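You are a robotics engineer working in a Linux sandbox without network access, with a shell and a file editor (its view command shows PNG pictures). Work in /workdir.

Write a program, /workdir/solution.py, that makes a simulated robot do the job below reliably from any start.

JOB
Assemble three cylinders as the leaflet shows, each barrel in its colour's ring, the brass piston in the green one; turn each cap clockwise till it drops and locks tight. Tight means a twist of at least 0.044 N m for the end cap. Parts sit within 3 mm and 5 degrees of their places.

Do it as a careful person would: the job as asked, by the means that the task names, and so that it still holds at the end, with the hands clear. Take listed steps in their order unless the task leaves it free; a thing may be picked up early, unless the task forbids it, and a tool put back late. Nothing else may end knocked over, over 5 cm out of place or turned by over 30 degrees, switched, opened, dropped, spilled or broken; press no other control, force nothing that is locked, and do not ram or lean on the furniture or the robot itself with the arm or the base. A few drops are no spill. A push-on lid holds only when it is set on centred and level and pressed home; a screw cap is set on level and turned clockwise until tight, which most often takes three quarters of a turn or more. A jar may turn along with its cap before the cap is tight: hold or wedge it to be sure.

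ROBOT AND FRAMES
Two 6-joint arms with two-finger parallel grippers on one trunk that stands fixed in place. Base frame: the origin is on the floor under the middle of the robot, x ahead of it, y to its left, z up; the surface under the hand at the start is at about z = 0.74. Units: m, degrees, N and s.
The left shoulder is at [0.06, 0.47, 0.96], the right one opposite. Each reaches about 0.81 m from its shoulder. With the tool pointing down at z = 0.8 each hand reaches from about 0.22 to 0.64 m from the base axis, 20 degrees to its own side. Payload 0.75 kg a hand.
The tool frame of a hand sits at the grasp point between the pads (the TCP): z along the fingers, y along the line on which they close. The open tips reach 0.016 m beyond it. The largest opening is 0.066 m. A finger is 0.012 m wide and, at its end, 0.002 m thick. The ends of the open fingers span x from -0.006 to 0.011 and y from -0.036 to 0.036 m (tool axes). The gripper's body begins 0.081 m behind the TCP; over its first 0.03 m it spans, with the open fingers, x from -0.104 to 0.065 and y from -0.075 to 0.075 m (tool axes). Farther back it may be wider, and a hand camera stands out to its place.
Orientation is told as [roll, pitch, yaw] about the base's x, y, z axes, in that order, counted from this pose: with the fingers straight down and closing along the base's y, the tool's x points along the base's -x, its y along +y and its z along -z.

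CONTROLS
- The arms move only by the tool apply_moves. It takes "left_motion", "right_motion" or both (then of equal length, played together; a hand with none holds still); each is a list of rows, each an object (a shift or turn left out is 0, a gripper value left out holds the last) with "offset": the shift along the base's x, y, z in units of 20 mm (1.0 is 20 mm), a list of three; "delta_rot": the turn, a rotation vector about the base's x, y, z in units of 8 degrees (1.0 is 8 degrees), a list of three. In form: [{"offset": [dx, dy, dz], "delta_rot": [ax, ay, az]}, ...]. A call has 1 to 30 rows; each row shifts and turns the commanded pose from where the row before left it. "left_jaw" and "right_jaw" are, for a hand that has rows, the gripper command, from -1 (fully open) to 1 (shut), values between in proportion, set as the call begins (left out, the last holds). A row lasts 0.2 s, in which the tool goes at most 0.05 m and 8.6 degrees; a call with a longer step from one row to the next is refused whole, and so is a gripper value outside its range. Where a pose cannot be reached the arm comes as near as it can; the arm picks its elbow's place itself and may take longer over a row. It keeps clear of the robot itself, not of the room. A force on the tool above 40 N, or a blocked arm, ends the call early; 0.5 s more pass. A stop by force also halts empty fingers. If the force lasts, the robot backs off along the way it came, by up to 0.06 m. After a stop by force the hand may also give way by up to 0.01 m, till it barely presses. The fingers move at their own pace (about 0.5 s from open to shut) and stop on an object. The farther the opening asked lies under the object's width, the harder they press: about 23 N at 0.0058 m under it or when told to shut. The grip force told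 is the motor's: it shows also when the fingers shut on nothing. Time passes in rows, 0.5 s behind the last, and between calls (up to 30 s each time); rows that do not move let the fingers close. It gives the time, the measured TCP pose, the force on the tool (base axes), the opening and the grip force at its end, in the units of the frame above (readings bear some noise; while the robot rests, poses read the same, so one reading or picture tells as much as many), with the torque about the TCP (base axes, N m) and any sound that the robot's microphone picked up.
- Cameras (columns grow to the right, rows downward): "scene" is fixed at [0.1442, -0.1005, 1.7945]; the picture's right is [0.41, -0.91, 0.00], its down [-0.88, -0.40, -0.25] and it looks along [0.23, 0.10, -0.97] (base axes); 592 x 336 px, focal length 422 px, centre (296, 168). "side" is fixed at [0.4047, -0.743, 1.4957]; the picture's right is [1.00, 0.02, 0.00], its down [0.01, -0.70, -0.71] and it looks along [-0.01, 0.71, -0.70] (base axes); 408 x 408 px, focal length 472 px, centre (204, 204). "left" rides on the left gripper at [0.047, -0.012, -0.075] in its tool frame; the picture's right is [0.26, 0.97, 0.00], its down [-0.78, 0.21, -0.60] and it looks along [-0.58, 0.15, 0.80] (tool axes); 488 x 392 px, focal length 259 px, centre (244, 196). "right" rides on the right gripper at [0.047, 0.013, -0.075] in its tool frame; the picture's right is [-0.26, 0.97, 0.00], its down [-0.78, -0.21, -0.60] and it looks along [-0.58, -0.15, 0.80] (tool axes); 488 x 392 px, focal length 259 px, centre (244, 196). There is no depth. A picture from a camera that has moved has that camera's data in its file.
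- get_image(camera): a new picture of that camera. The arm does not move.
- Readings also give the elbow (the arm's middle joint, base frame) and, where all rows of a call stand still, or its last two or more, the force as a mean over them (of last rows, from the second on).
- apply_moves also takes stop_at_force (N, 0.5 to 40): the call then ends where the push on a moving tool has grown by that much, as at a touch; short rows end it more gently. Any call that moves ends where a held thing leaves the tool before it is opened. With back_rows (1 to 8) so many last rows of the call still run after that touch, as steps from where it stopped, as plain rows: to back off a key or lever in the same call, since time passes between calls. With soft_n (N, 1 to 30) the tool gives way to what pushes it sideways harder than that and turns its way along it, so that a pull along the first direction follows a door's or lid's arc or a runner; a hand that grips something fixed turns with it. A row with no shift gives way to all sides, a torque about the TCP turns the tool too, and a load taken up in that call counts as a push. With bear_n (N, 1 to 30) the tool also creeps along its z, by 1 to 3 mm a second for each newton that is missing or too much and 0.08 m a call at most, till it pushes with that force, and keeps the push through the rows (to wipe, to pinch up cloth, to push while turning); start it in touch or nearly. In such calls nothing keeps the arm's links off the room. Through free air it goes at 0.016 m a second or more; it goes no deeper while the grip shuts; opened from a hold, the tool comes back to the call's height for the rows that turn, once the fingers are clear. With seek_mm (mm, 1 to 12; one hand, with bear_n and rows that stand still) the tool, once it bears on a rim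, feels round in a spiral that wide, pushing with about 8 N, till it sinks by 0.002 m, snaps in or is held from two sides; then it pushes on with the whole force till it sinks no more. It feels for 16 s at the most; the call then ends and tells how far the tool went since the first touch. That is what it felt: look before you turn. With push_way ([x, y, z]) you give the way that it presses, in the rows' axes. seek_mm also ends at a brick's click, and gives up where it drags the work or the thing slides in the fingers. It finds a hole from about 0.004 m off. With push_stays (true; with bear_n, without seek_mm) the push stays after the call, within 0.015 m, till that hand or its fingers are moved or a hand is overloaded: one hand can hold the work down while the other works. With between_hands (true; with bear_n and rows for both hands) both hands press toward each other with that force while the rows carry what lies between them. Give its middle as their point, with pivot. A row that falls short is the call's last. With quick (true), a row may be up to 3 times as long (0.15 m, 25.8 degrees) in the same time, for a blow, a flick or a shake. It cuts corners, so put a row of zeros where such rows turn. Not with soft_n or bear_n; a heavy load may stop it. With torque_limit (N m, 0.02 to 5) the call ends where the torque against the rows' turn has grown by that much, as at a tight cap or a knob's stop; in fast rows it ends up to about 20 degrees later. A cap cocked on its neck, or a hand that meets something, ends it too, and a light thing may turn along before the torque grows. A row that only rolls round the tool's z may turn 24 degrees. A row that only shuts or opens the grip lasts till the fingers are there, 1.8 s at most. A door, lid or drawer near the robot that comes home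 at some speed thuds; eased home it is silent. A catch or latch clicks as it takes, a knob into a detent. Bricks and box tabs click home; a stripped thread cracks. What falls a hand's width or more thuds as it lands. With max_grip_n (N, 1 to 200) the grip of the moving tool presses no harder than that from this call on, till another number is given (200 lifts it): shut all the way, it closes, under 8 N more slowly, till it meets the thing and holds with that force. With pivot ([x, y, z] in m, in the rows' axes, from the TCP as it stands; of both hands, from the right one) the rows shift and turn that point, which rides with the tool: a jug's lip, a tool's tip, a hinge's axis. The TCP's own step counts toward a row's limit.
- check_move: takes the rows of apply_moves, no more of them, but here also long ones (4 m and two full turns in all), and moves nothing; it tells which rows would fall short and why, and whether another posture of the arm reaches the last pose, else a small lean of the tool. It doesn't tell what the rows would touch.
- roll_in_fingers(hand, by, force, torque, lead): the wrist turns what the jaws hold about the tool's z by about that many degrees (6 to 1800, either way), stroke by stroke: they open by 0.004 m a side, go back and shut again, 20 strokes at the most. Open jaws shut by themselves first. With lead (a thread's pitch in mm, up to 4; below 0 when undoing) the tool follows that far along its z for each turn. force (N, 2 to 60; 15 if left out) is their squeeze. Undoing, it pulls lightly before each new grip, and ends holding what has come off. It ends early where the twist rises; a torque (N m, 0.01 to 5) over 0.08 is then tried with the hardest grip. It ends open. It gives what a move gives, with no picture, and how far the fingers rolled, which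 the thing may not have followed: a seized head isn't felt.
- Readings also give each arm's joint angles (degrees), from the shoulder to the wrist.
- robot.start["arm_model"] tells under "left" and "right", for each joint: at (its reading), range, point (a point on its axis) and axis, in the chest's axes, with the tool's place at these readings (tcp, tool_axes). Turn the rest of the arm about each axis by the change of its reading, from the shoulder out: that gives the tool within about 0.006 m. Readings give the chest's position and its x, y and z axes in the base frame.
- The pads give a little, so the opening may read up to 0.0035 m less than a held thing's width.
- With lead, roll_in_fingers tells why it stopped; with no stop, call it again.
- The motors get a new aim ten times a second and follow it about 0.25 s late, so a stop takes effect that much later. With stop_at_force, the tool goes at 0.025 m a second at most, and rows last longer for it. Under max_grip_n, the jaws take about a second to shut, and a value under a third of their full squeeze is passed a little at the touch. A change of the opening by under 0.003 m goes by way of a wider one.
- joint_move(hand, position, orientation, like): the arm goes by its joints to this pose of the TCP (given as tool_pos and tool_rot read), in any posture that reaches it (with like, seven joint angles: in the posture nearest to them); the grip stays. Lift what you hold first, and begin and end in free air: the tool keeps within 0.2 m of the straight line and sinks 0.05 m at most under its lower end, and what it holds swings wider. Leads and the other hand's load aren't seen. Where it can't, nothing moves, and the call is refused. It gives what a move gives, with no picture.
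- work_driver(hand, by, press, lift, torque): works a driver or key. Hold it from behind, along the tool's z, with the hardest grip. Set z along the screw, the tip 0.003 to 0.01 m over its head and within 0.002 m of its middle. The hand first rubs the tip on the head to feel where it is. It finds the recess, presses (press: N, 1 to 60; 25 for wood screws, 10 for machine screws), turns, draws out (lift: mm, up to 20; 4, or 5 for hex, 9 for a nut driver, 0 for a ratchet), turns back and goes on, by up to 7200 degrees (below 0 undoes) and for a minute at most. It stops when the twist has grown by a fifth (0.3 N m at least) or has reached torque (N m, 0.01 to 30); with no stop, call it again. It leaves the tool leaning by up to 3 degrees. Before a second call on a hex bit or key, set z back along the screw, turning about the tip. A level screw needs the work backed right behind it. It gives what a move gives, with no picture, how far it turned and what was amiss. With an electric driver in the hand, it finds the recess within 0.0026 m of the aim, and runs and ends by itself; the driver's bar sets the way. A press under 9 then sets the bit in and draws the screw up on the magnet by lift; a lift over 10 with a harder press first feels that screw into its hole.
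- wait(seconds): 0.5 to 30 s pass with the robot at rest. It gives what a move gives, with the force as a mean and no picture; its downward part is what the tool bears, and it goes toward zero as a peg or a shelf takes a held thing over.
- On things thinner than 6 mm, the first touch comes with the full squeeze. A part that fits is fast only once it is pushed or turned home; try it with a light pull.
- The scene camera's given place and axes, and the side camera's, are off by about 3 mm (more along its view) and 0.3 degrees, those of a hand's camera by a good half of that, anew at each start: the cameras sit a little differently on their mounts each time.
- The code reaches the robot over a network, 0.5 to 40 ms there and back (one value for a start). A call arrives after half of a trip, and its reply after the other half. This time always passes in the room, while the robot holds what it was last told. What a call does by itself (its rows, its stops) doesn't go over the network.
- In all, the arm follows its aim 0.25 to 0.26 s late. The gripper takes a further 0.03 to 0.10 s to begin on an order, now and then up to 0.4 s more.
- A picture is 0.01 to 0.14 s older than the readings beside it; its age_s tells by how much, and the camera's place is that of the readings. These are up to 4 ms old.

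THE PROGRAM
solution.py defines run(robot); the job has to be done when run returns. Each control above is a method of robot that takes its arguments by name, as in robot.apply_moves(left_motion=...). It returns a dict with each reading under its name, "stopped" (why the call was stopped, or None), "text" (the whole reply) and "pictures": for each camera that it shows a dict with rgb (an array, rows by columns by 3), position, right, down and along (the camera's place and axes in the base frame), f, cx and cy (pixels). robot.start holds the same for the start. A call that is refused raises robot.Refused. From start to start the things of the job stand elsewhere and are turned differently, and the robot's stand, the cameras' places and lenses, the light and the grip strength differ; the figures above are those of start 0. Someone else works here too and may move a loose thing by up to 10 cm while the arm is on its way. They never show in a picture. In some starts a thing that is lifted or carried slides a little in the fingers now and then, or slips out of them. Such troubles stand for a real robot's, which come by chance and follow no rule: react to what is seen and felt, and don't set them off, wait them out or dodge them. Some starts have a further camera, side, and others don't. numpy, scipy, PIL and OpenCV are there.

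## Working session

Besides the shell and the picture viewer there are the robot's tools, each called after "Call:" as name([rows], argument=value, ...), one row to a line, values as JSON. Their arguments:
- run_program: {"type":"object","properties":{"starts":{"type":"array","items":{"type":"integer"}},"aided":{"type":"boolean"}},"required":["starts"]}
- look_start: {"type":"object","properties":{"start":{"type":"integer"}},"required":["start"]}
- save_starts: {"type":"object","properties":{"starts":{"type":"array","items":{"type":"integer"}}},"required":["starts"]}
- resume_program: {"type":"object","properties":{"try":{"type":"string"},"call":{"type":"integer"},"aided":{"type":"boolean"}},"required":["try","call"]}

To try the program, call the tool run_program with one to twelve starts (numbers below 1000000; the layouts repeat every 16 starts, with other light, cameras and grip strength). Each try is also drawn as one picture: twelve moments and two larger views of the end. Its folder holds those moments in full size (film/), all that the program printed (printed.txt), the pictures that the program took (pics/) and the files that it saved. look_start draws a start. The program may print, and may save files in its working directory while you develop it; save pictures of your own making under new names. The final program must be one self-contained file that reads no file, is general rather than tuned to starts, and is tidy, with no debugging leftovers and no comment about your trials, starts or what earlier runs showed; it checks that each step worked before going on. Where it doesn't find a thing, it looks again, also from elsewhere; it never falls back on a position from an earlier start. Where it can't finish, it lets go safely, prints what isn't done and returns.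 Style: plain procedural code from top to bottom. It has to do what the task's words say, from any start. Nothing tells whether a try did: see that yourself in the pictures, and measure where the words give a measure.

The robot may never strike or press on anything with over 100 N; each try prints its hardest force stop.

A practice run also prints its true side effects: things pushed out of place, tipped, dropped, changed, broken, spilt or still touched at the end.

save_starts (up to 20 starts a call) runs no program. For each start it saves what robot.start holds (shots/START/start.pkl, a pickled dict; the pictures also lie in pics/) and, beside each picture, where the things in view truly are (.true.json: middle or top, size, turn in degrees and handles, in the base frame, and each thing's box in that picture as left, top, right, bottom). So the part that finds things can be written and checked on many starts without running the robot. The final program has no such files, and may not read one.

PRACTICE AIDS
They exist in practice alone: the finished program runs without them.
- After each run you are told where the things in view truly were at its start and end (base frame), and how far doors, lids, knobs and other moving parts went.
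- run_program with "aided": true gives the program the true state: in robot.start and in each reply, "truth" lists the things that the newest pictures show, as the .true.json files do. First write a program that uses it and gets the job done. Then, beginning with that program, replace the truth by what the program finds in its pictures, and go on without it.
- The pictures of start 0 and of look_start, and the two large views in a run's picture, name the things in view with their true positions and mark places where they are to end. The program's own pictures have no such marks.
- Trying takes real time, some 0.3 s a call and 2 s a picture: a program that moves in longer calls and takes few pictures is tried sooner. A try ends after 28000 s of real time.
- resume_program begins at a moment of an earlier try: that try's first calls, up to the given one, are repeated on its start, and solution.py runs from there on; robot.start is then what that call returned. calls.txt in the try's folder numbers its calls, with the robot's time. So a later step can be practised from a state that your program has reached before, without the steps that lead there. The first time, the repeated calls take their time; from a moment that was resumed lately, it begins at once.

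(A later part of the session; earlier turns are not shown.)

```bash
cd /workdir && ls && wc -l lib/* && cat lib/a_kin.py lib/b_move.py
```

```text
build.py
dev
exp
lib
lib_old1
lib_old2
pics
runs
shots
solution.py
start0
v
  138 lib/a_kin.py
  159 lib/b_move.py
  338 lib/c_see.py
  138 lib/d_find.py
  139 lib/e_plan.py
  184 lib/f_survey.py
  355 lib/g_handle.py
   64 lib/h_run.py
 1515 total
"""Assembles three cylinders in the jig: barrels, then pistons, then springs, then bayonet caps.

Poses are 4 x 4 matrices in the base frame, lengths are metres and joint angles radians.
"""
import itertools

import cv2
import numpy as np
from scipy.spatial.transform import Rotation

MM = 0.001
DEG = np.pi / 180
TABLE = 0.74
SIDES = {"left": 1, "right": -1}


# ---------------------------------------------------------------- poses

def frame(place=(0, 0, 0), axes=np.eye(3)):
    pose = np.eye(4)
    pose[:3, :3], pose[:3, 3] = axes, place
    return pose


def rot_y(angle):
    c, s = np.cos(angle), np.sin(angle)
    return np.array([[c, 0, s], [0, 1, 0], [-s, 0, c]])


def rot_z(angle):
    c, s = np.cos(angle), np.sin(angle)
    return np.array([[c, -s, 0], [s, c, 0], [0, 0, 1]])


def invert(pose):
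    return frame(-pose[:3, 3] @ pose[:3, :3], pose[:3, :3].T)


def carry(pose, points):
    """Points given in the pose's own frame, told in the frame outside it."""
    return np.asarray(points) @ pose[:3, :3].T + pose[:3, 3]


def raised(pose, height):
    return frame((0, 0, height)) @ pose


def nudged(pose, step):
    """The pose shifted by step[:3] and turned on the spot by the rotation vector step[3:]."""
    return frame(pose[:3, 3] + step[:3], Rotation.from_rotvec(step[3:]).as_matrix() @ pose[:3, :3])


def step_between(a, b):
    turn = Rotation.from_matrix(b[:3, :3] @ a[:3, :3].T).as_rotvec()
    return np.concatenate([b[:3, 3] - a[:3, 3], turn])


def length(vectors):
    return np.linalg.norm(vectors, axis=-1)


def lean(pose):
    """Angle between the pose's z axis and the vertical."""
    return np.arccos(np.clip(pose[2, 2], -1, 1))


def bearing(way):
    return np.arctan2(way[1], way[0])


def grid(*axes):
    return np.stack(np.meshgrid(*axes, indexing="ij"), -1).reshape(-1, len(axes))


# ---------------------------------------------------------------- arm model

SHOULDER = {"left": np.array([0.06, 0.47, 0.96]), "right": np.array([0.06, -0.47, 0.96])}
UPPER_ARM, FOREARM, WRIST, ELBOW_CRANK = 0.30585, 0.3, 0.1997, 11.227 * DEG
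JOINT_SIGNS = {"left": np.array([-1, 1, 1, -1, 1, -1]), "right": np.ones(6)}
JOINT_LOW = np.array([-120, -70, 30, -120, 14, -170]) * DEG
JOINT_HIGH = np.array([120, 66, 160, 120, 120, 170]) * DEG
# Spread of the arm's errors: joint offsets, sag per metre of lever, shift of the stand.
ERROR_SPREAD = np.r_[np.array([2, 1, 1, 3, 2, 3]) * DEG, np.array([0.01, 1, 2, 6, 6, 0.01]) * DEG,
                     12 * MM, 12 * MM, 5 * MM]


def forward(hand, q):
    """Tool pose for the joints waist, shoulder, elbow, forearm roll, wrist pitch and wrist roll."""
    forearm = rot_z(q[0]) @ rot_y(q[1] + q[2])
    axes = forearm @ rot_z(q[3]) @ rot_y(q[4]) @ rot_z(q[5])
    upper = rot_z(q[0]) @ rot_y(q[1] + ELBOW_CRANK)
    return frame(SHOULDER[hand] + UPPER_ARM * upper[:, 2] + FOREARM * forearm[:, 2] + WRIST * axes[:, 2], axes)


def inverse(hand, pose):
    """Joints for a tool pose; beyond reach, those of the stretched arm."""
    wrist = pose[:3, 3] - WRIST * pose[:3, 2] - SHOULDER[hand]
    bend = np.arccos(np.clip((wrist @ wrist - UPPER_ARM ** 2 - FOREARM ** 2) / (2 * UPPER_ARM * FOREARM), -1, 1))
    waist = np.arctan2(wrist[1], wrist[0])
    upper = (np.arctan2(np.hypot(*wrist[:2]), wrist[2])
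             - np.arctan2(FOREARM * np.sin(bend), UPPER_ARM + FOREARM * np.cos(bend)))
    rest = (rot_z(waist) @ rot_y(upper + bend)).T @ pose[:3, :3]
    return np.array([waist, upper - ELBOW_CRANK, bend + ELBOW_CRANK, np.arctan2(rest[1, 2], rest[0, 2]),
                     np.arccos(np.clip(rest[2, 2], -1, 1)), np.arctan2(rest[2, 1], -rest[2, 0])])


def jacobian(q, point=(0, 0, 0)):
    """Shift of a point of the tool, and turn of the tool, for a unit turn of each joint."""
    waist = rot_z(q[0])
    forearm = waist @ rot_y(q[1] + q[2])
    rolled = forearm @ rot_z(q[3])
    tool = rolled @ rot_y(q[4]) @ rot_z(q[5])
    elbow = UPPER_ARM * (waist @ rot_y(q[1] + ELBOW_CRANK))[:, 2]
    wrist = elbow + FOREARM * forearm[:, 2]
    axes = np.array([waist[:, 2], waist[:, 1], waist[:, 1], forearm[:, 2], rolled[:, 1], tool[:, 2]])
    pivots = np.array([np.zeros(3), np.zeros(3), elbow, wrist, wrist, wrist])
    return np.vstack([np.cross(axes, wrist + WRIST * tool[:, 2] + tool @ point - pivots).T, axes.T])


def joint_error(arm, q):
    return arm["errors"][:6] - arm["errors"][6:12] * jacobian(q)[2]


def true_pose(arm, q=None):
    """Where the tool truly is when its joints read q (by default, as they read now)."""
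    q = arm["q"] if q is None else q
    return frame(arm["errors"][12:]) @ forward(arm["hand"], q + joint_error(arm, q))


def joints_for(arm, pose):
    """The joint readings at which the tool truly has this pose."""
    q = inverse(arm["hand"], frame(-arm["errors"][12:]) @ pose)
    return q - joint_error(arm, q - arm["errors"][:6])


def outward(arm, place):
    """Level axes whose x points from the arm's shoulder to the place."""
    return rot_z(bearing(place - SHOULDER[arm["hand"]]))


# ---------------------------------------------------------------- motion

# Half the dead band that friction gives each joint, its droop per metre of lever, its stiffness in N m per radian.
PLAY = np.array([0.14, 0.6, 0.35, 0.12, 0.1, 0.3]) * DEG
DROOP = np.array([0, 2.1, 1.7, 1.8, 1.5, 0]) * DEG
STIFFNESS = np.array([45, 260, 240, 60, 55, 10])
FULL_OPENING = 66 * MM
ROW_UNITS = np.repeat([20 * MM, 8 * DEG], 3)
PINCH = np.array([4.2, 0, 12]) * MM


def new_arm(robot, hand):
    arm = {"robot": robot, "hand": hand, "errors": np.zeros(len(ERROR_SPREAD)), "sightings": [],
           "side": np.zeros(6), "wiggle": 1.2 * DEG, "held": None, "parked": False, "camera known": False}
    take_readings(arm, robot.start)
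    arm["aim"], arm["command"] = arm["q"], forward(hand, arm["q"])
    arm["mount"] = invert(forward(hand, arm["q"])) @ camera_pose(robot.start["pictures"][hand])
    return arm


def take_readings(arm, reply):
    """Notes a reply's readings; the tool pose and the joint angles are merged into one set of joints."""
    hand = arm["hand"]
    axes = Rotation.from_euler("xyz", reply[hand + "_tool_rot"], degrees=True).as_matrix() @ rot_y(np.pi)
    q = np.radians(np.delete(reply[hand + "_joint angles"], 2)) * JOINT_SIGNS[hand]
    weight = np.repeat([DEG / MM, 1], 3)
    miss = step_between(forward(hand, q), frame(reply[hand + "_tool_pos"], axes)) * weight
    system = np.vstack([jacobian(q) * weight[:, None], np.eye(6)])
    arm["q"] = q + np.linalg.lstsq(system, np.r_[miss, np.zeros(6)], rcond=None)[0]
    arm["opening"] = reply[hand + "_grip_width"]
    arm["reply"] = reply


def balanced(q, push=0.0):
    """The command under which the joints rest at q while the fingers bear down with push newtons."""
    return q + jacobian(q, PINCH)[2] * (DROOP - push / STIFFNESS)


def hold_here(arm):
    """Commands the pose that the arm has, so that its command is known again after a stop."""
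    arm["aim"], arm["side"] = arm["q"], np.zeros(6)
    arm["command"] = forward(arm["hand"], balanced(arm["q"]))
    angles = Rotation.from_matrix(arm["command"][:3, :3] @ rot_y(np.pi)).as_euler("xyz", degrees=True)
    try:
        take_readings(arm, arm["robot"].joint_move(
            hand=arm["hand"], position=arm["command"][:3, 3].tolist(), orientation=angles.tolist(),
            like=list(arm["reply"][arm["hand"] + "_joint angles"])))
    except arm["robot"].Refused:
        arm["command"] = forward(arm["hand"], arm["q"])


def send(arm, rows, **options):
    for first in range(0, len(rows), 30):
        reply = arm["robot"].apply_moves(**{arm["hand"] + "_motion": rows[first:first + 30]}, **options)
        take_readings(arm, reply)
        if reply["stopped"]:
            hold_here(arm)
            if any(rows):
                raise RuntimeError(reply["stopped"])
    return reply


def poses_between(hand, start, end):
    """Poses, at most one row apart, that lead evenly from one set of joints to another."""
    count = 1
    while True:
        poses = [forward(hand, q) for q in np.linspace(start, end, count + 1)]
        steps = np.array([step_between(a, b) for a, b in zip(poses, poses[1:])])
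        excess = max(length(steps[:, :3]).max() / 0.04, length(steps[:, 3:]).max() / (8.4 * DEG))
        if excess <= 1:
            return poses[1:]
        count = int(np.ceil(count * excess))


def row(arm, step):
    """The row that moves the arm's command by a step, rounded as the robot would round it."""
    step = np.round(step / ROW_UNITS / 0.005) * 0.005
    arm["command"] = nudged(arm["command"], step * ROW_UNITS)
    return {"offset": step[:3].tolist(), "delta_rot": step[3:].tolist()}


def drive(arm, path, rest=2, push=0.0, **options):
    """Follows a list of joint readings, allowing for friction, while bearing down with push newtons."""
    if abs(np.diff([arm["aim"], *path], axis=0)).max() > 90 * DEG:
        raise RuntimeError("the way leads past the end of a joint")
    rows = []
    for q, force in zip(path, np.broadcast_to(push, len(path))):
        arm["side"] = np.clip(arm["side"] + (q - arm["aim"]) / (0.1 * DEG), -1, 1)
        if force:
            arm["side"][1] = 1
        command = balanced(q, force) + arm["side"] * PLAY
        rows += [row(arm, step_between(arm["command"], pose))
                 for pose in poses_between(arm["hand"], inverse(arm["hand"], arm["command"]), command)]
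        arm["aim"] = q
    send(arm, rows + [{}] * rest, **options)


def line(arm, start, goal, pace):
    """Joints that lead the tool in a straight line, by pace at a time."""
    step = step_between(start, goal)
    count = int(max(length(step[:3]) / pace, length(step[3:]) / (7 * DEG))) + 1
    return [joints_for(arm, nudged(start, step * (i + 1) / count)) for i in range(count)]


def glide(arm, goal, pace=10 * MM, **options):
    drive(arm, line(arm, true_pose(arm, arm["aim"]), goal, pace), **options)


def joint_step(arm, miss, point, free):
    """The turns of the free joints that shift a point of the tool by miss[:3], and turn it by miss[3:] if they can."""
    weight = np.array([1, 1, 1, 0.02, 0.02, 0.02])
    turns = np.linalg.lstsq(jacobian(arm["q"], point) * free * weight[:, None], miss * weight, rcond=None)[0]
    return turns * free


def trim(arm, turns, push=12.0):
    """Turns the joints a little, bearing down with push newtons at most; tells whether it bears that hard.

    A joint that has stuck is urged on harder, and one that is to stay is eased. The arm ignores tiny
    orders, so each comes with a small roll of the wrist, to and fro.
    """
    rest, side = balanced(arm["q"]), np.sign(turns)
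    urge = inverse(arm["hand"], arm["command"]) - rest
    urge[:3] = (side * np.maximum(side * urge, 0.7 * PLAY))[:3]
    urge[5] = arm["wiggle"] = -arm["wiggle"]
    urge = np.clip(urge + turns, -3 * DEG, 3 * DEG)
    limit = balanced(arm["q"], push)[1] + PLAY[1] - rest[1]
    urge[1] = min(urge[1], limit)
    send(arm, [row(arm, step_between(arm["command"], pose))
               for pose in poses_between(arm["hand"], inverse(arm["hand"], arm["command"]), rest + urge)])
    arm["aim"], arm["side"] = arm["q"], np.zeros(6)
    return urge[1] == limit


def settle(arm, goal, across=0.9 * MM, upward=1.6 * MM, point=PINCH, tries=10):
    """In free air: trims the joints till a point of the tool is where the goal pose has it.

    The big joints move in jerks, so the last millimetres are left to the wrist.
    """
    for _ in range(tries):
        pose = true_pose(arm)
        miss = np.r_[carry(goal, point) - carry(pose, point), step_between(pose, goal)[3:]]
        if length(miss[:2]) < across and abs(miss[2]) < upward and length(miss[3:5]) < DEG + across / WRIST:
            return True
        off = abs(joints_for(arm, goal) - arm["q"]) / DEG
        free = np.array([off[0] > 0.3, abs(miss[2]) > 0.8 * upward or off[2] > 0.8, off[2] > 0.8, 1, 1, 1])
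        trim(arm, 0.6 * joint_step(arm, miss, point, free))
    dbg("   unsettled", miss / np.repeat([MM, DEG], 3))  #D
    return False


def jaw_order(arm, opening, force=200):
    return {arm["hand"] + "_jaw": float(np.clip(1 - 2 * opening / FULL_OPENING, -1, 1)), "max_grip_n": force}


def set_jaws(arm, opening, force=200, rows=4):
    send(arm, [{}] * rows, **jaw_order(arm, opening, force))
```

```bash
cd /workdir && cat lib/g_handle.py lib/h_run.py
```

```text
# ---------------------------------------------------------------- picking up and setting down

# For each sort of part, in millimetres: the fingertips' height on it, its width there, and the grip in newtons.
GRIPS = {"barrel": (14, 39.2, 200), "piston": (13.5, 7, 200), "spring": (9, 14.7, 8), "cap": (3.5, 39.2, 200)}
# In millimetres above the jig's plate: the mouth that a part enters, and the seat on which it ends.
MOUTHS = {"barrel": 7.8, "piston": 23.4, "spring": 23.4, "cap": 25}
SEATS = {"barrel": 0, "piston": 2.5, "spring": 7, "cap": 21}
# The tilt of the hand at which each sort is handled best.
BEST_TILTS = {"barrel": -20 * DEG, "piston": -20 * DEG, "spring": -25 * DEG, "cap": 5 * DEG}
TIPS = np.array([(10, 0, 16.4), (-1.2, 0, 16.6)]) * MM
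RELAY_COST = 4.0


def sort_of(kind):
    return kind.split()[-1]


def open_width(kind):
    return (GRIPS[sort_of(kind)][1] + 13) * MM


def grip_pose(kind, pose, yaw, tilt):
    """The hand's pose for gripping a part that has this pose."""
    hand = hand_pose(np.zeros(3), yaw, tilt)
    height = GRIPS[sort_of(kind)][0] * MM - carry(hand, TIPS)[:, 2].min()
    return frame(carry(pose, (0, 0, height))) @ hand


def grip_costs(world, kind, pose):
    """How awkward it is to hold a part at this pose, for each arm, tilt and yaw."""
    boxes = obstacles(world, but=pose[:3, 3])
    return np.array([[[strain(arm, grip_pose(kind, pose, yaw, tilt), open_width(kind), boxes)
                       + 3 * (tilt - BEST_TILTS[sort_of(kind)]) ** 2
                       for yaw in YAWS] for tilt in TILTS] for arm in world["arms"]])


def plan_grip(world, part, seat):
    """For each arm, tilt and yaw: the cost of bringing the part to its seat, and whether one grip will do."""
    take, give = grip_costs(world, part["kind"], part["pose"]), grip_costs(world, part["kind"], seat)
    relayed = give.min() + RELAY_COST * (1 + 2 * world["relays"])
    if part.get("lugs known"):
        turn = round((bearing(part["pose"][:, 0]) - bearing(seat[:, 0])) / YAWS[1])
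        give = np.min([np.roll(give, turn + k * len(YAWS) // 3, 2) for k in range(3)], 0)
    else:
        give = np.broadcast_to(give.min(2, keepdims=True), give.shape)
    return take + np.minimum(give, relayed), give < relayed


def lose(world, part):
    forget(world, part)
    world["lost at"] = part["pose"][:3, 3]
    raise RuntimeError(f"the {part['kind']} is not where it was")


def read_lugs(world, cap):
    view = look_at(world, world["arms"], carry(cap["pose"], (0, 0, 16 * MM)), 0.03, tilts=np.array([30, 35, 40]) * DEG,
                   best_tilt=40 * DEG)
    if not view or not examine(view, cap, 15 * MM):
        lose(world, cap)
    cap.update({"pose": turned_to_lug(view, cap["pose"]), "lugs known": True})
    dbg("  lug error", phase_error(cap["pose"], "cap", 60))  #D
    note("lugs", view=slim(view), fits=[("cap", cap["pose"])])  #D


def approach(world, part, seat):
    """Brings a hand over the part; gives the arm, the grip's yaw and tilt, and whether that grip reaches the seat."""
    chosen = None
    for _ in range(3):
        costs, direct = plan_grip(world, part, seat)
        if chosen is not None and costs[chosen] < costs.min() + 1.5:
            break
        if costs.min() >= HOPELESS:
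            lose(world, part)
        chosen = np.unravel_index(costs.argmin(), costs.shape)
        arm, tilt, yaw = world["arms"][chosen[0]], TILTS[chosen[1]], YAWS[chosen[2]]
        dbg(" plan", part["kind"], part["pose"][:3, 3] / MM, arm["hand"], "tilt", tilt / DEG, "yaw", yaw / DEG, "cost", costs.min(), direct[chosen])  #D
        travel(world, arm, raised(grip_pose(part["kind"], part["pose"], yaw, tilt), 0.04), FULL_OPENING)
        view = look(world, arm)
        there = examine(view, part, 15 * MM)
        if not there:
            forget(world, part)
        note_parts(world, view)
        if not there:
            lose(world, part)
    return arm, yaw, tilt, direct[chosen]


def pick_up(world, arm, part, yaw, tilt):
    """Grips the part that the hand hovers over, and lifts it."""
    kind = part["kind"]
    tips, width, force = GRIPS[sort_of(kind)]
    above = SIZES[kind][1] + (6 - tips) * MM
    glide(arm, raised(grip_pose(kind, part["pose"], yaw, tilt), above), **jaw_order(arm, open_width(kind)))
    if not examine(hand_view(arm), part, 4 * MM):
        lose(world, part)
    goal = grip_pose(kind, part["pose"], yaw, tilt)
    settle(arm, raised(goal, above), across=1.5 * MM, upward=3 * MM)
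    glide(arm, goal, pace=3 * MM)
    settle(arm, goal, upward=(0.7 if kind == "cap" else 1.3) * MM, tries=10)
    dbg("  at grip", step_between(goal, true_pose(arm)) / np.repeat([MM, DEG], 3))  #D
    set_jaws(arm, 0, force, rows=8)
    dbg("  closed", arm["opening"] / MM)  #D
    if abs(arm["opening"] / MM - width) > 2.5:
        raise RuntimeError(f"the fingers have missed the {kind}")
    forget(world, part)
    arm["held"] = dict(part, pose=invert(true_pose(arm)) @ part["pose"])
    arm["held"]["pose"][1, 3] = 0
    arm["held"]["gripped"] = arm["held"]["pose"]
    glide(arm, raised(goal, 0.03))
    check_hold(hand_view(arm))


def is_holding(arm):
    return arm["held"] is not None and abs(arm["opening"] / MM - GRIPS[sort_of(arm["held"]["kind"])][1]) < 3


def check_hold(view):
    """Refits the pose of the part in the fingers, but for its spin."""
    arm, kind, gripped = view["arm"], view["held"]["kind"], view["held"]["gripped"]
    if not is_holding(arm):
        raise RuntimeError(f"the {kind} has slipped")
    spread = (1.5, 0.1 + depth_spread(kind) / 2, depth_spread(kind), depth_spread(kind), 4, depth_spread(kind))
    pose, score = locate(dict(view, camera=arm["mount"]), kind, gripped, (5 * MM, 0), spread)
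    if score > 0.35:
        view["held"]["pose"] = nudged(gripped, np.r_[(pose - gripped)[:3, 3], np.cross(gripped[:3, 2], pose[:3, 2])])
    dbg("  held", score, step_between(gripped, view["held"]["pose"]) / np.repeat([MM, DEG], 3), "lean", lean(view["tool"] @ pose) / DEG, tru(view["tool"] @ pose, kind))  #D
    note("held", view=slim(view), fits=[(kind, view["tool"] @ pose)])  #D


def holding_pose(arm, target, height=0.0):
    """The pose of the hand that has the held part at this height over the target."""
    return raised(target @ invert(arm["held"]["pose"]), height)


def easiest(world, arm, targets, turns=YAWS):
    """Of these poses for the held part, each spun by any of the turns, the least awkward one."""
    boxes = obstacles(world, but=targets[0][:3, 3])
    return min((target @ frame(axes=rot_z(turn)) for target in targets for turn in turns), key=lambda target: (
        strain(arm, holding_pose(arm, target), arm["opening"], boxes) + detour(arm, holding_pose(arm, target))))


def let_go(arm):
    """Stops bearing down, opens the fingers a little, and rises clear."""
    drive(arm, [arm["q"]], rest=0)
    set_jaws(arm, arm["opening"] + 8 * MM, rows=5)
    arm["held"] = None
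    glide(arm, raised(true_pose(arm), 0.035), pace=5 * MM)


def free_spot(world, arms):
    """A place on the bare mat that these arms reach with ease."""
    room = cv2.distanceTransform(world["mat"].astype(np.uint8), cv2.DIST_L2, 3)[::6, ::6].ravel() * CELL
    places, boxes = FIELD[::6, ::6].reshape(-1, 3), obstacles(world)
    room = np.minimum(room + 0.025, [gap(place[None], boxes[boxes[:, 6] > TABLE]) for place in places])
    stretch = np.max([abs(length(places[:, :2] - SHOULDER[arm["hand"]][:2]) - 0.45) for arm in arms], 0)
    return places[np.argmin(stretch + 3 * np.maximum(0.07 - room, 0) + 0.3 * length(places - world["jig"][:3, 3]))]


def set_down(world, arm, arms):
    """Stands the held part on the mat, where these arms reach it."""
    target = easiest(world, arm, [frame(free_spot(world, arms))])
    dbg(" set down", target[:3, 3] / MM)  #D
    travel(world, arm, holding_pose(arm, target, 0.02))
    check_hold(look(world, arm))
    glide(arm, holding_pose(arm, target, 8 * MM), pace=4 * MM)
    lower(arm, np.r_[foot(arm)[:2], TABLE - 6 * MM], 3.5, patience=1)
    world["loose"].append({"kind": arm["held"]["kind"], "pose": target, "score": 1.0, "range": 0.3})
    let_go(arm)


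# ---------------------------------------------------------------- fitting parts

# How a part is led in: its cant in degrees, how deep it must go in millimetres, and the push in newtons.
ENTRIES = {"barrel": (0, 4.5, 5), "piston": (12, 7, 5), "spring": (7, 5, 4), "cap": (0, 2.4, 6)}
SINK = 1.3 * MM


def foot(arm):
    """Where the middle of the held part's underside is."""
    return carry(true_pose(arm), arm["held"]["pose"][:3, 3])


def lower(arm, place, push, sway=np.zeros(3), patience=5):
    """Lowers the held part's foot to a place, bearing down with push newtons at most; tells whether it got there.

    While the part stands on something, it is urged aside by sway at each step, for as many steps as patience allows.
    """
    first, sunk = true_pose(arm), 0.5 * MM
    trail = []  #D
    for _ in range(40):
        start = foot(arm)
        if start[2] <= place[2] or patience < 0 or length((place - start)[:2]) > 6 * MM:
            break
        miss = np.r_[0.35 * (place - start)[:2], -np.clip(sunk, 0, SINK), 0, 0, step_between(true_pose(arm), first)[5]]
        turns = joint_step(arm, miss, arm["held"]["pose"][:3, 3], np.array([0, 1, 0, 1, 1, 1]))
        turns[1] = -SINK / jacobian(arm["q"])[2, 1]
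        bearing_down = trim(arm, turns, push)
        sunk = start[2] - foot(arm)[2]
        trail.append(np.r_[(foot(arm) - place) @ outward(arm, place) / MM, bearing_down])  #D
        if bearing_down and sunk < 0.25 * MM:
            place, patience = place + sway, patience - 1
    note("lower", trail=np.array(trail), kind=arm["held"]["kind"])  #D
    dbg("  lower", len(trail), (foot(arm) - place) / MM, tru(frame(foot(arm)), arm["held"]["kind"]))  #D
    return foot(arm)[2] <= place[2]


def fitted_part(world, ring, sort):
    return next((part for part in world["fitted"] if part["ring"] == ring and sort_of(part["kind"]) == sort), None)


def axis_seen(world, view, ring):
    """The pose of a ring, or of the barrel in it, as a close view shows it; and how sure the match is."""
    blockers = blockers_in(world, view)
    jig, score = locate(view, "jig", world["jig"] if view["jig"] is None else view["jig"], 3 * MM,
                        (2, 2, 1, 0.3, 0.3, 0.3), blockers)
    barrel = fitted_part(world, ring, "barrel")
    if barrel is None:
        return ring_pose(jig, ring), score
    in_hand = blockers[-1:] if view["held"] else []
    return locate(view, barrel["kind"], ring_pose(jig, ring), 1.5 * MM, (1, 1, 0.3, 0.1, 0.1, 0.01), in_hand)


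def sight_mouth(world, arm, ring, mouth, height):
    """Holds the part over the mouth and looks at both; gives the mouth's pose as it is seen."""
    glide(arm, holding_pose(arm, mouth, height), pace=4 * MM)
    view = look(world, arm)
    check_hold(view)
    axis, score = axis_seen(world, view, ring)
    place = carry(axis, (0, 0, MOUTHS[sort_of(arm["held"]["kind"])] * MM))
    dbg("  axis", score, (place - mouth[:3, 3]) / MM)  #D
    note("axis", view=slim(view), fits=[(ring + " barrel", axis)])  #D
    return frame(place, mouth[:3, :3]) if score > 0.5 else mouth


def insert(world, arm, ring, seat):
    """Brings the held part into its ring or barrel, and lets it go there.

    A canted part lands with its low edge inside the mouth, and that edge leads it in.
    """
    sort = sort_of(arm["held"]["kind"])
    cant, depth, push = ENTRIES[sort]
    turn = np.r_[0, 0, 0, cant * DEG * outward(arm, seat[:3, 3])[:, 1]]
    mouth = easiest(world, arm, [nudged(seat, turn), nudged(seat, -turn)], YAWS[::12 if sort == "cap" else 1])
    travel(world, arm, holding_pose(arm, mouth, 0.022))
    mouth = sight_mouth(world, arm, ring, mouth, 0.02)
    for attempt in range(8):
        mouth = sight_mouth(world, arm, ring, mouth, 6 * MM)
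        sway = 2.5 * MM * mouth[:3, 2] * (1, 1, 0)
        target = frame(0.2 * MM * attempt * rot_z(2.4 * attempt)[:, 0] - 2 * sway) @ mouth
        settle(arm, holding_pose(arm, target, 5 * MM), upward=2.5 * MM, point=arm["held"]["pose"][:3, 3])
        if lower(arm, target[:3, 3] - (0, 0, depth * MM), push + 0.4 * attempt, sway):
            return let_go(arm)
    glide(arm, holding_pose(arm, mouth, 0.02), pace=4 * MM)
    raise RuntimeError(f"the {sort} does not go in")


def check_seated(world, arm, kind, ring):
    """Looks whether a part sits in its place, and notes it as fitted if it does."""
    sort = sort_of(kind)
    view = look_at(world, [arm], carry(ring_pose(world["jig"], ring), (0, 0, 0.025)), 0.03)
    axis, score = axis_seen(world, view, ring)
    seat = raised(axis, SEATS[sort] * MM)
    pose, score = locate(view, kind, seat, 1 * MM, (0.5, 0.5, 0.3, 0.5, 0.5, 0.01), blockers_in(world, view))
    dbg(" SEATED", kind, ring, score, step_between(seat, pose)[:3] / MM, tru(seat, kind))  #D
    note("seated", view=slim(view), fits=[(kind, pose)], ring=ring)  #D
    world["fitted"].append({"kind": kind, "ring": ring, "pose": raised(ring_pose(world["jig"], ring), SEATS[sort] * MM)})
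    if sort == "spring":
        fitted_part(world, ring, "barrel")["pose"][:3, :3] = rot_z(bearing(turned_to_gap(view, axis)[:, 0]))
        dbg("  gap error", phase_error(fitted_part(world, ring, "barrel")["pose"], ring + " barrel", 110))  #D


def fit_part(world, kind, ring):
    """Moves one part of this kind: into its place if one grip will do, or else to where the next grip can."""
    if not any(part["kind"] == kind for part in world["loose"]):
        search(world, kind)
    barrel = fitted_part(world, ring, "barrel")
    seat = raised(barrel["pose"] if barrel else ring_pose(world["jig"], ring), MOUTHS[sort_of(kind)] * MM)
    part = min((part for part in world["loose"] if part["kind"] == kind),
               key=lambda part: plan_grip(world, part, seat)[0].min() + 60 * max(0.65 - part["score"], 0))
    if kind == "cap":
        read_lugs(world, part)
    arm, yaw, tilt, direct = approach(world, part, seat)
    pick_up(world, arm, part, yaw, tilt)
    if direct:
        insert(world, arm, ring, seat)
        check_seated(world, arm, kind, ring)
    else:
        nearest = min(world["arms"], key=lambda other: length(seat[:3, 3] - SHOULDER[other["hand"]]))
        set_down(world, arm, [arm, nearest])
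        world["relays"] += 1


# ---------------------------------------------------------------- locking the caps

PRESS = 20.0
PRESS_OPENING = 25 * MM
STROKE = np.arange(0, 91, 10) * DEG


def press_pose(top, yaw, tilt):
    """The pose in which both fingertips stand on a cap, on either side of its middle."""
    hand = hand_pose(np.zeros(3), yaw, tilt)
    tips = carry(hand, TIPS)
    return frame(top - tips[tips[:, 2] < tips[:, 2].min() + 0.5 * MM].mean(0)) @ hand


def plan_stroke(world, top):
    """The arm, first yaw and tilt that suit best for turning a cap clockwise."""
    boxes = obstacles(world, but=top)
    costs = np.array([[[strain(arm, press_pose(top, yaw, tilt), PRESS_OPENING, boxes) + 3 * abs(tilt)
                        for yaw in YAWS] for tilt in TILTS] for arm in world["arms"]])
    costs = np.max([np.roll(costs, k, 2) for k in range(len(STROKE))], 0)
    arm, tilt, yaw = np.unravel_index(costs.argmin(), costs.shape)
    dbg(" stroke", arm, TILTS[tilt] / DEG, YAWS[yaw] / DEG, costs.min())  #D
    return world["arms"][arm], YAWS[yaw], TILTS[tilt]


def stroke(arm, poses, push):
    """Turns the hand through these poses; gives the twist about the vertical on the way to each."""
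    twists = []
    for pose in poses[1:]:
        drive(arm, np.linspace(arm["aim"], joints_for(arm, pose), 4)[1:], rest=0, push=push)
        twists.append(arm["reply"][arm["hand"] + "_torque"][2])
    return np.array(twists)


def lock_cap(world, ring):
    """Presses the cap down with the fingertips, which also holds its barrel, and turns it until it is tight."""
    cap = fitted_part(world, ring, "cap")
    top = carry(cap["pose"], (0, 0, SIZES["cap"][1]))
    arm, yaw, tilt = plan_stroke(world, top)
    travel(world, arm, raised(press_pose(top, yaw, tilt), 0.02), PRESS_OPENING)
    idle = stroke(arm, [raised(press_pose(top, yaw - turn, tilt), 0.02) for turn in STROKE], 0)
    dbg("  idle", idle)  #D
    for _ in range(2):
        drive(arm, [joints_for(arm, raised(press_pose(top, yaw - turn, tilt), 0.02)) for turn in STROKE[::-1]])
        view = look(world, arm)
        pose, score = locate(view, "cap", cap["pose"], 3 * MM, (2, 2, 2, 0.5, 0.5, 0.01))
        dbg("  cap", score, step_between(cap["pose"], pose)[:3] / MM, tru(pose, "cap"), tru(pose, ring + " barrel"))  #D
        note("lock", view=slim(view), fits=[("cap", pose)])  #D
        top = carry(pose, (0, 0, SIZES["cap"][1]))
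        poses = [press_pose(top, yaw - turn, tilt) for turn in STROKE]
        glide(arm, raised(poses[0], 5 * MM), pace=5 * MM)
        settle(arm, raised(poses[0], 5 * MM))
        glide(arm, poses[0], pace=2 * MM)
        drive(arm, [arm["aim"]] * 5, push=np.linspace(2, PRESS, 5))
        dbg("  pressed", step_between(poses[0], true_pose(arm)) / np.repeat([MM, DEG], 3), arm["reply"][arm["hand"] + "_force"])  #D
        twist = stroke(arm, poses, PRESS) - idle
        dbg("  twist", twist, step_between(poses[-1], true_pose(arm)) / np.repeat([MM, DEG], 3), arm["reply"][arm["hand"] + "_force"])  #D
        drive(arm, [arm["aim"]] * 4, rest=0, push=np.linspace(PRESS, 0, 4))
        glide(arm, raised(poses[-1], 0.02), pace=4 * MM)
    hand_view(arm); dbg(" LOCKED", ring, tru(pose, "cap"), tru(pose, ring + " barrel"))  #D
    cap["tight"] = True


# ---------------------------------------------------------------- the job

STEPS = ([(ring + " barrel", ring) for ring in RINGS]
         + [("brass piston" if ring == "green" else "red piston", ring) for ring in RINGS]
         + [(kind, ring) for kind in ("spring", "cap") for ring in RINGS])
ATTEMPTS = 8


def is_done(world, kind, ring):
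    part = fitted_part(world, ring, sort_of(kind))
    return part is not None and (kind != "cap" or "tight" in part)


def steps_left(world):
    return [step for step in STEPS if not is_done(world, *step)]


def free_hands(world):
    """Sets down what a hand still holds, and lifts both hands clear of the work."""
    for arm in world["arms"]:
        if is_holding(arm):
            set_down(world, arm, [arm])
        elif not arm["parked"]:
            if arm["held"] is not None:
                world["lost at"] = foot(arm)
            let_go(arm)


def do_step(world, kind, ring):
    world["relays"], trouble = 0, None
    for _ in range(ATTEMPTS):
        dbg("STEP", kind, ring)  #D
        try:
            if trouble:
                free_hands(world)
            trouble = None
            if fitted_part(world, ring, sort_of(kind)) is None:
                fit_part(world, kind, ring)
            else:
                lock_cap(world, ring)
        except (RuntimeError, world["robot"].Refused) as error:
            dbg("TROUBLE", error)  #D
            trouble = error
        if is_done(world, kind, ring):
            return
    raise RuntimeError(f"the {kind} for the {ring} ring could not be fitted")


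def run(robot):
    world = {"robot": robot, "arms": [new_arm(robot, hand) for hand in SIDES], "jig": None, "leaflet": None,
             "mat": np.zeros(FIELD.shape[:2], bool), "stand": [], "loose": [], "fitted": []}
    try:
        survey(world)
        world["lost at"] = world["jig"][:3, 3]
        for kind, ring in STEPS:
            do_step(world, kind, ring)
    except (RuntimeError, robot.Refused) as trouble:
        print("Stopped:", trouble)
    for arm in world["arms"]:
        park(world, arm)
    for kind, ring in steps_left(world):
        print(f"Not done: the {kind} for the {ring} ring")
```

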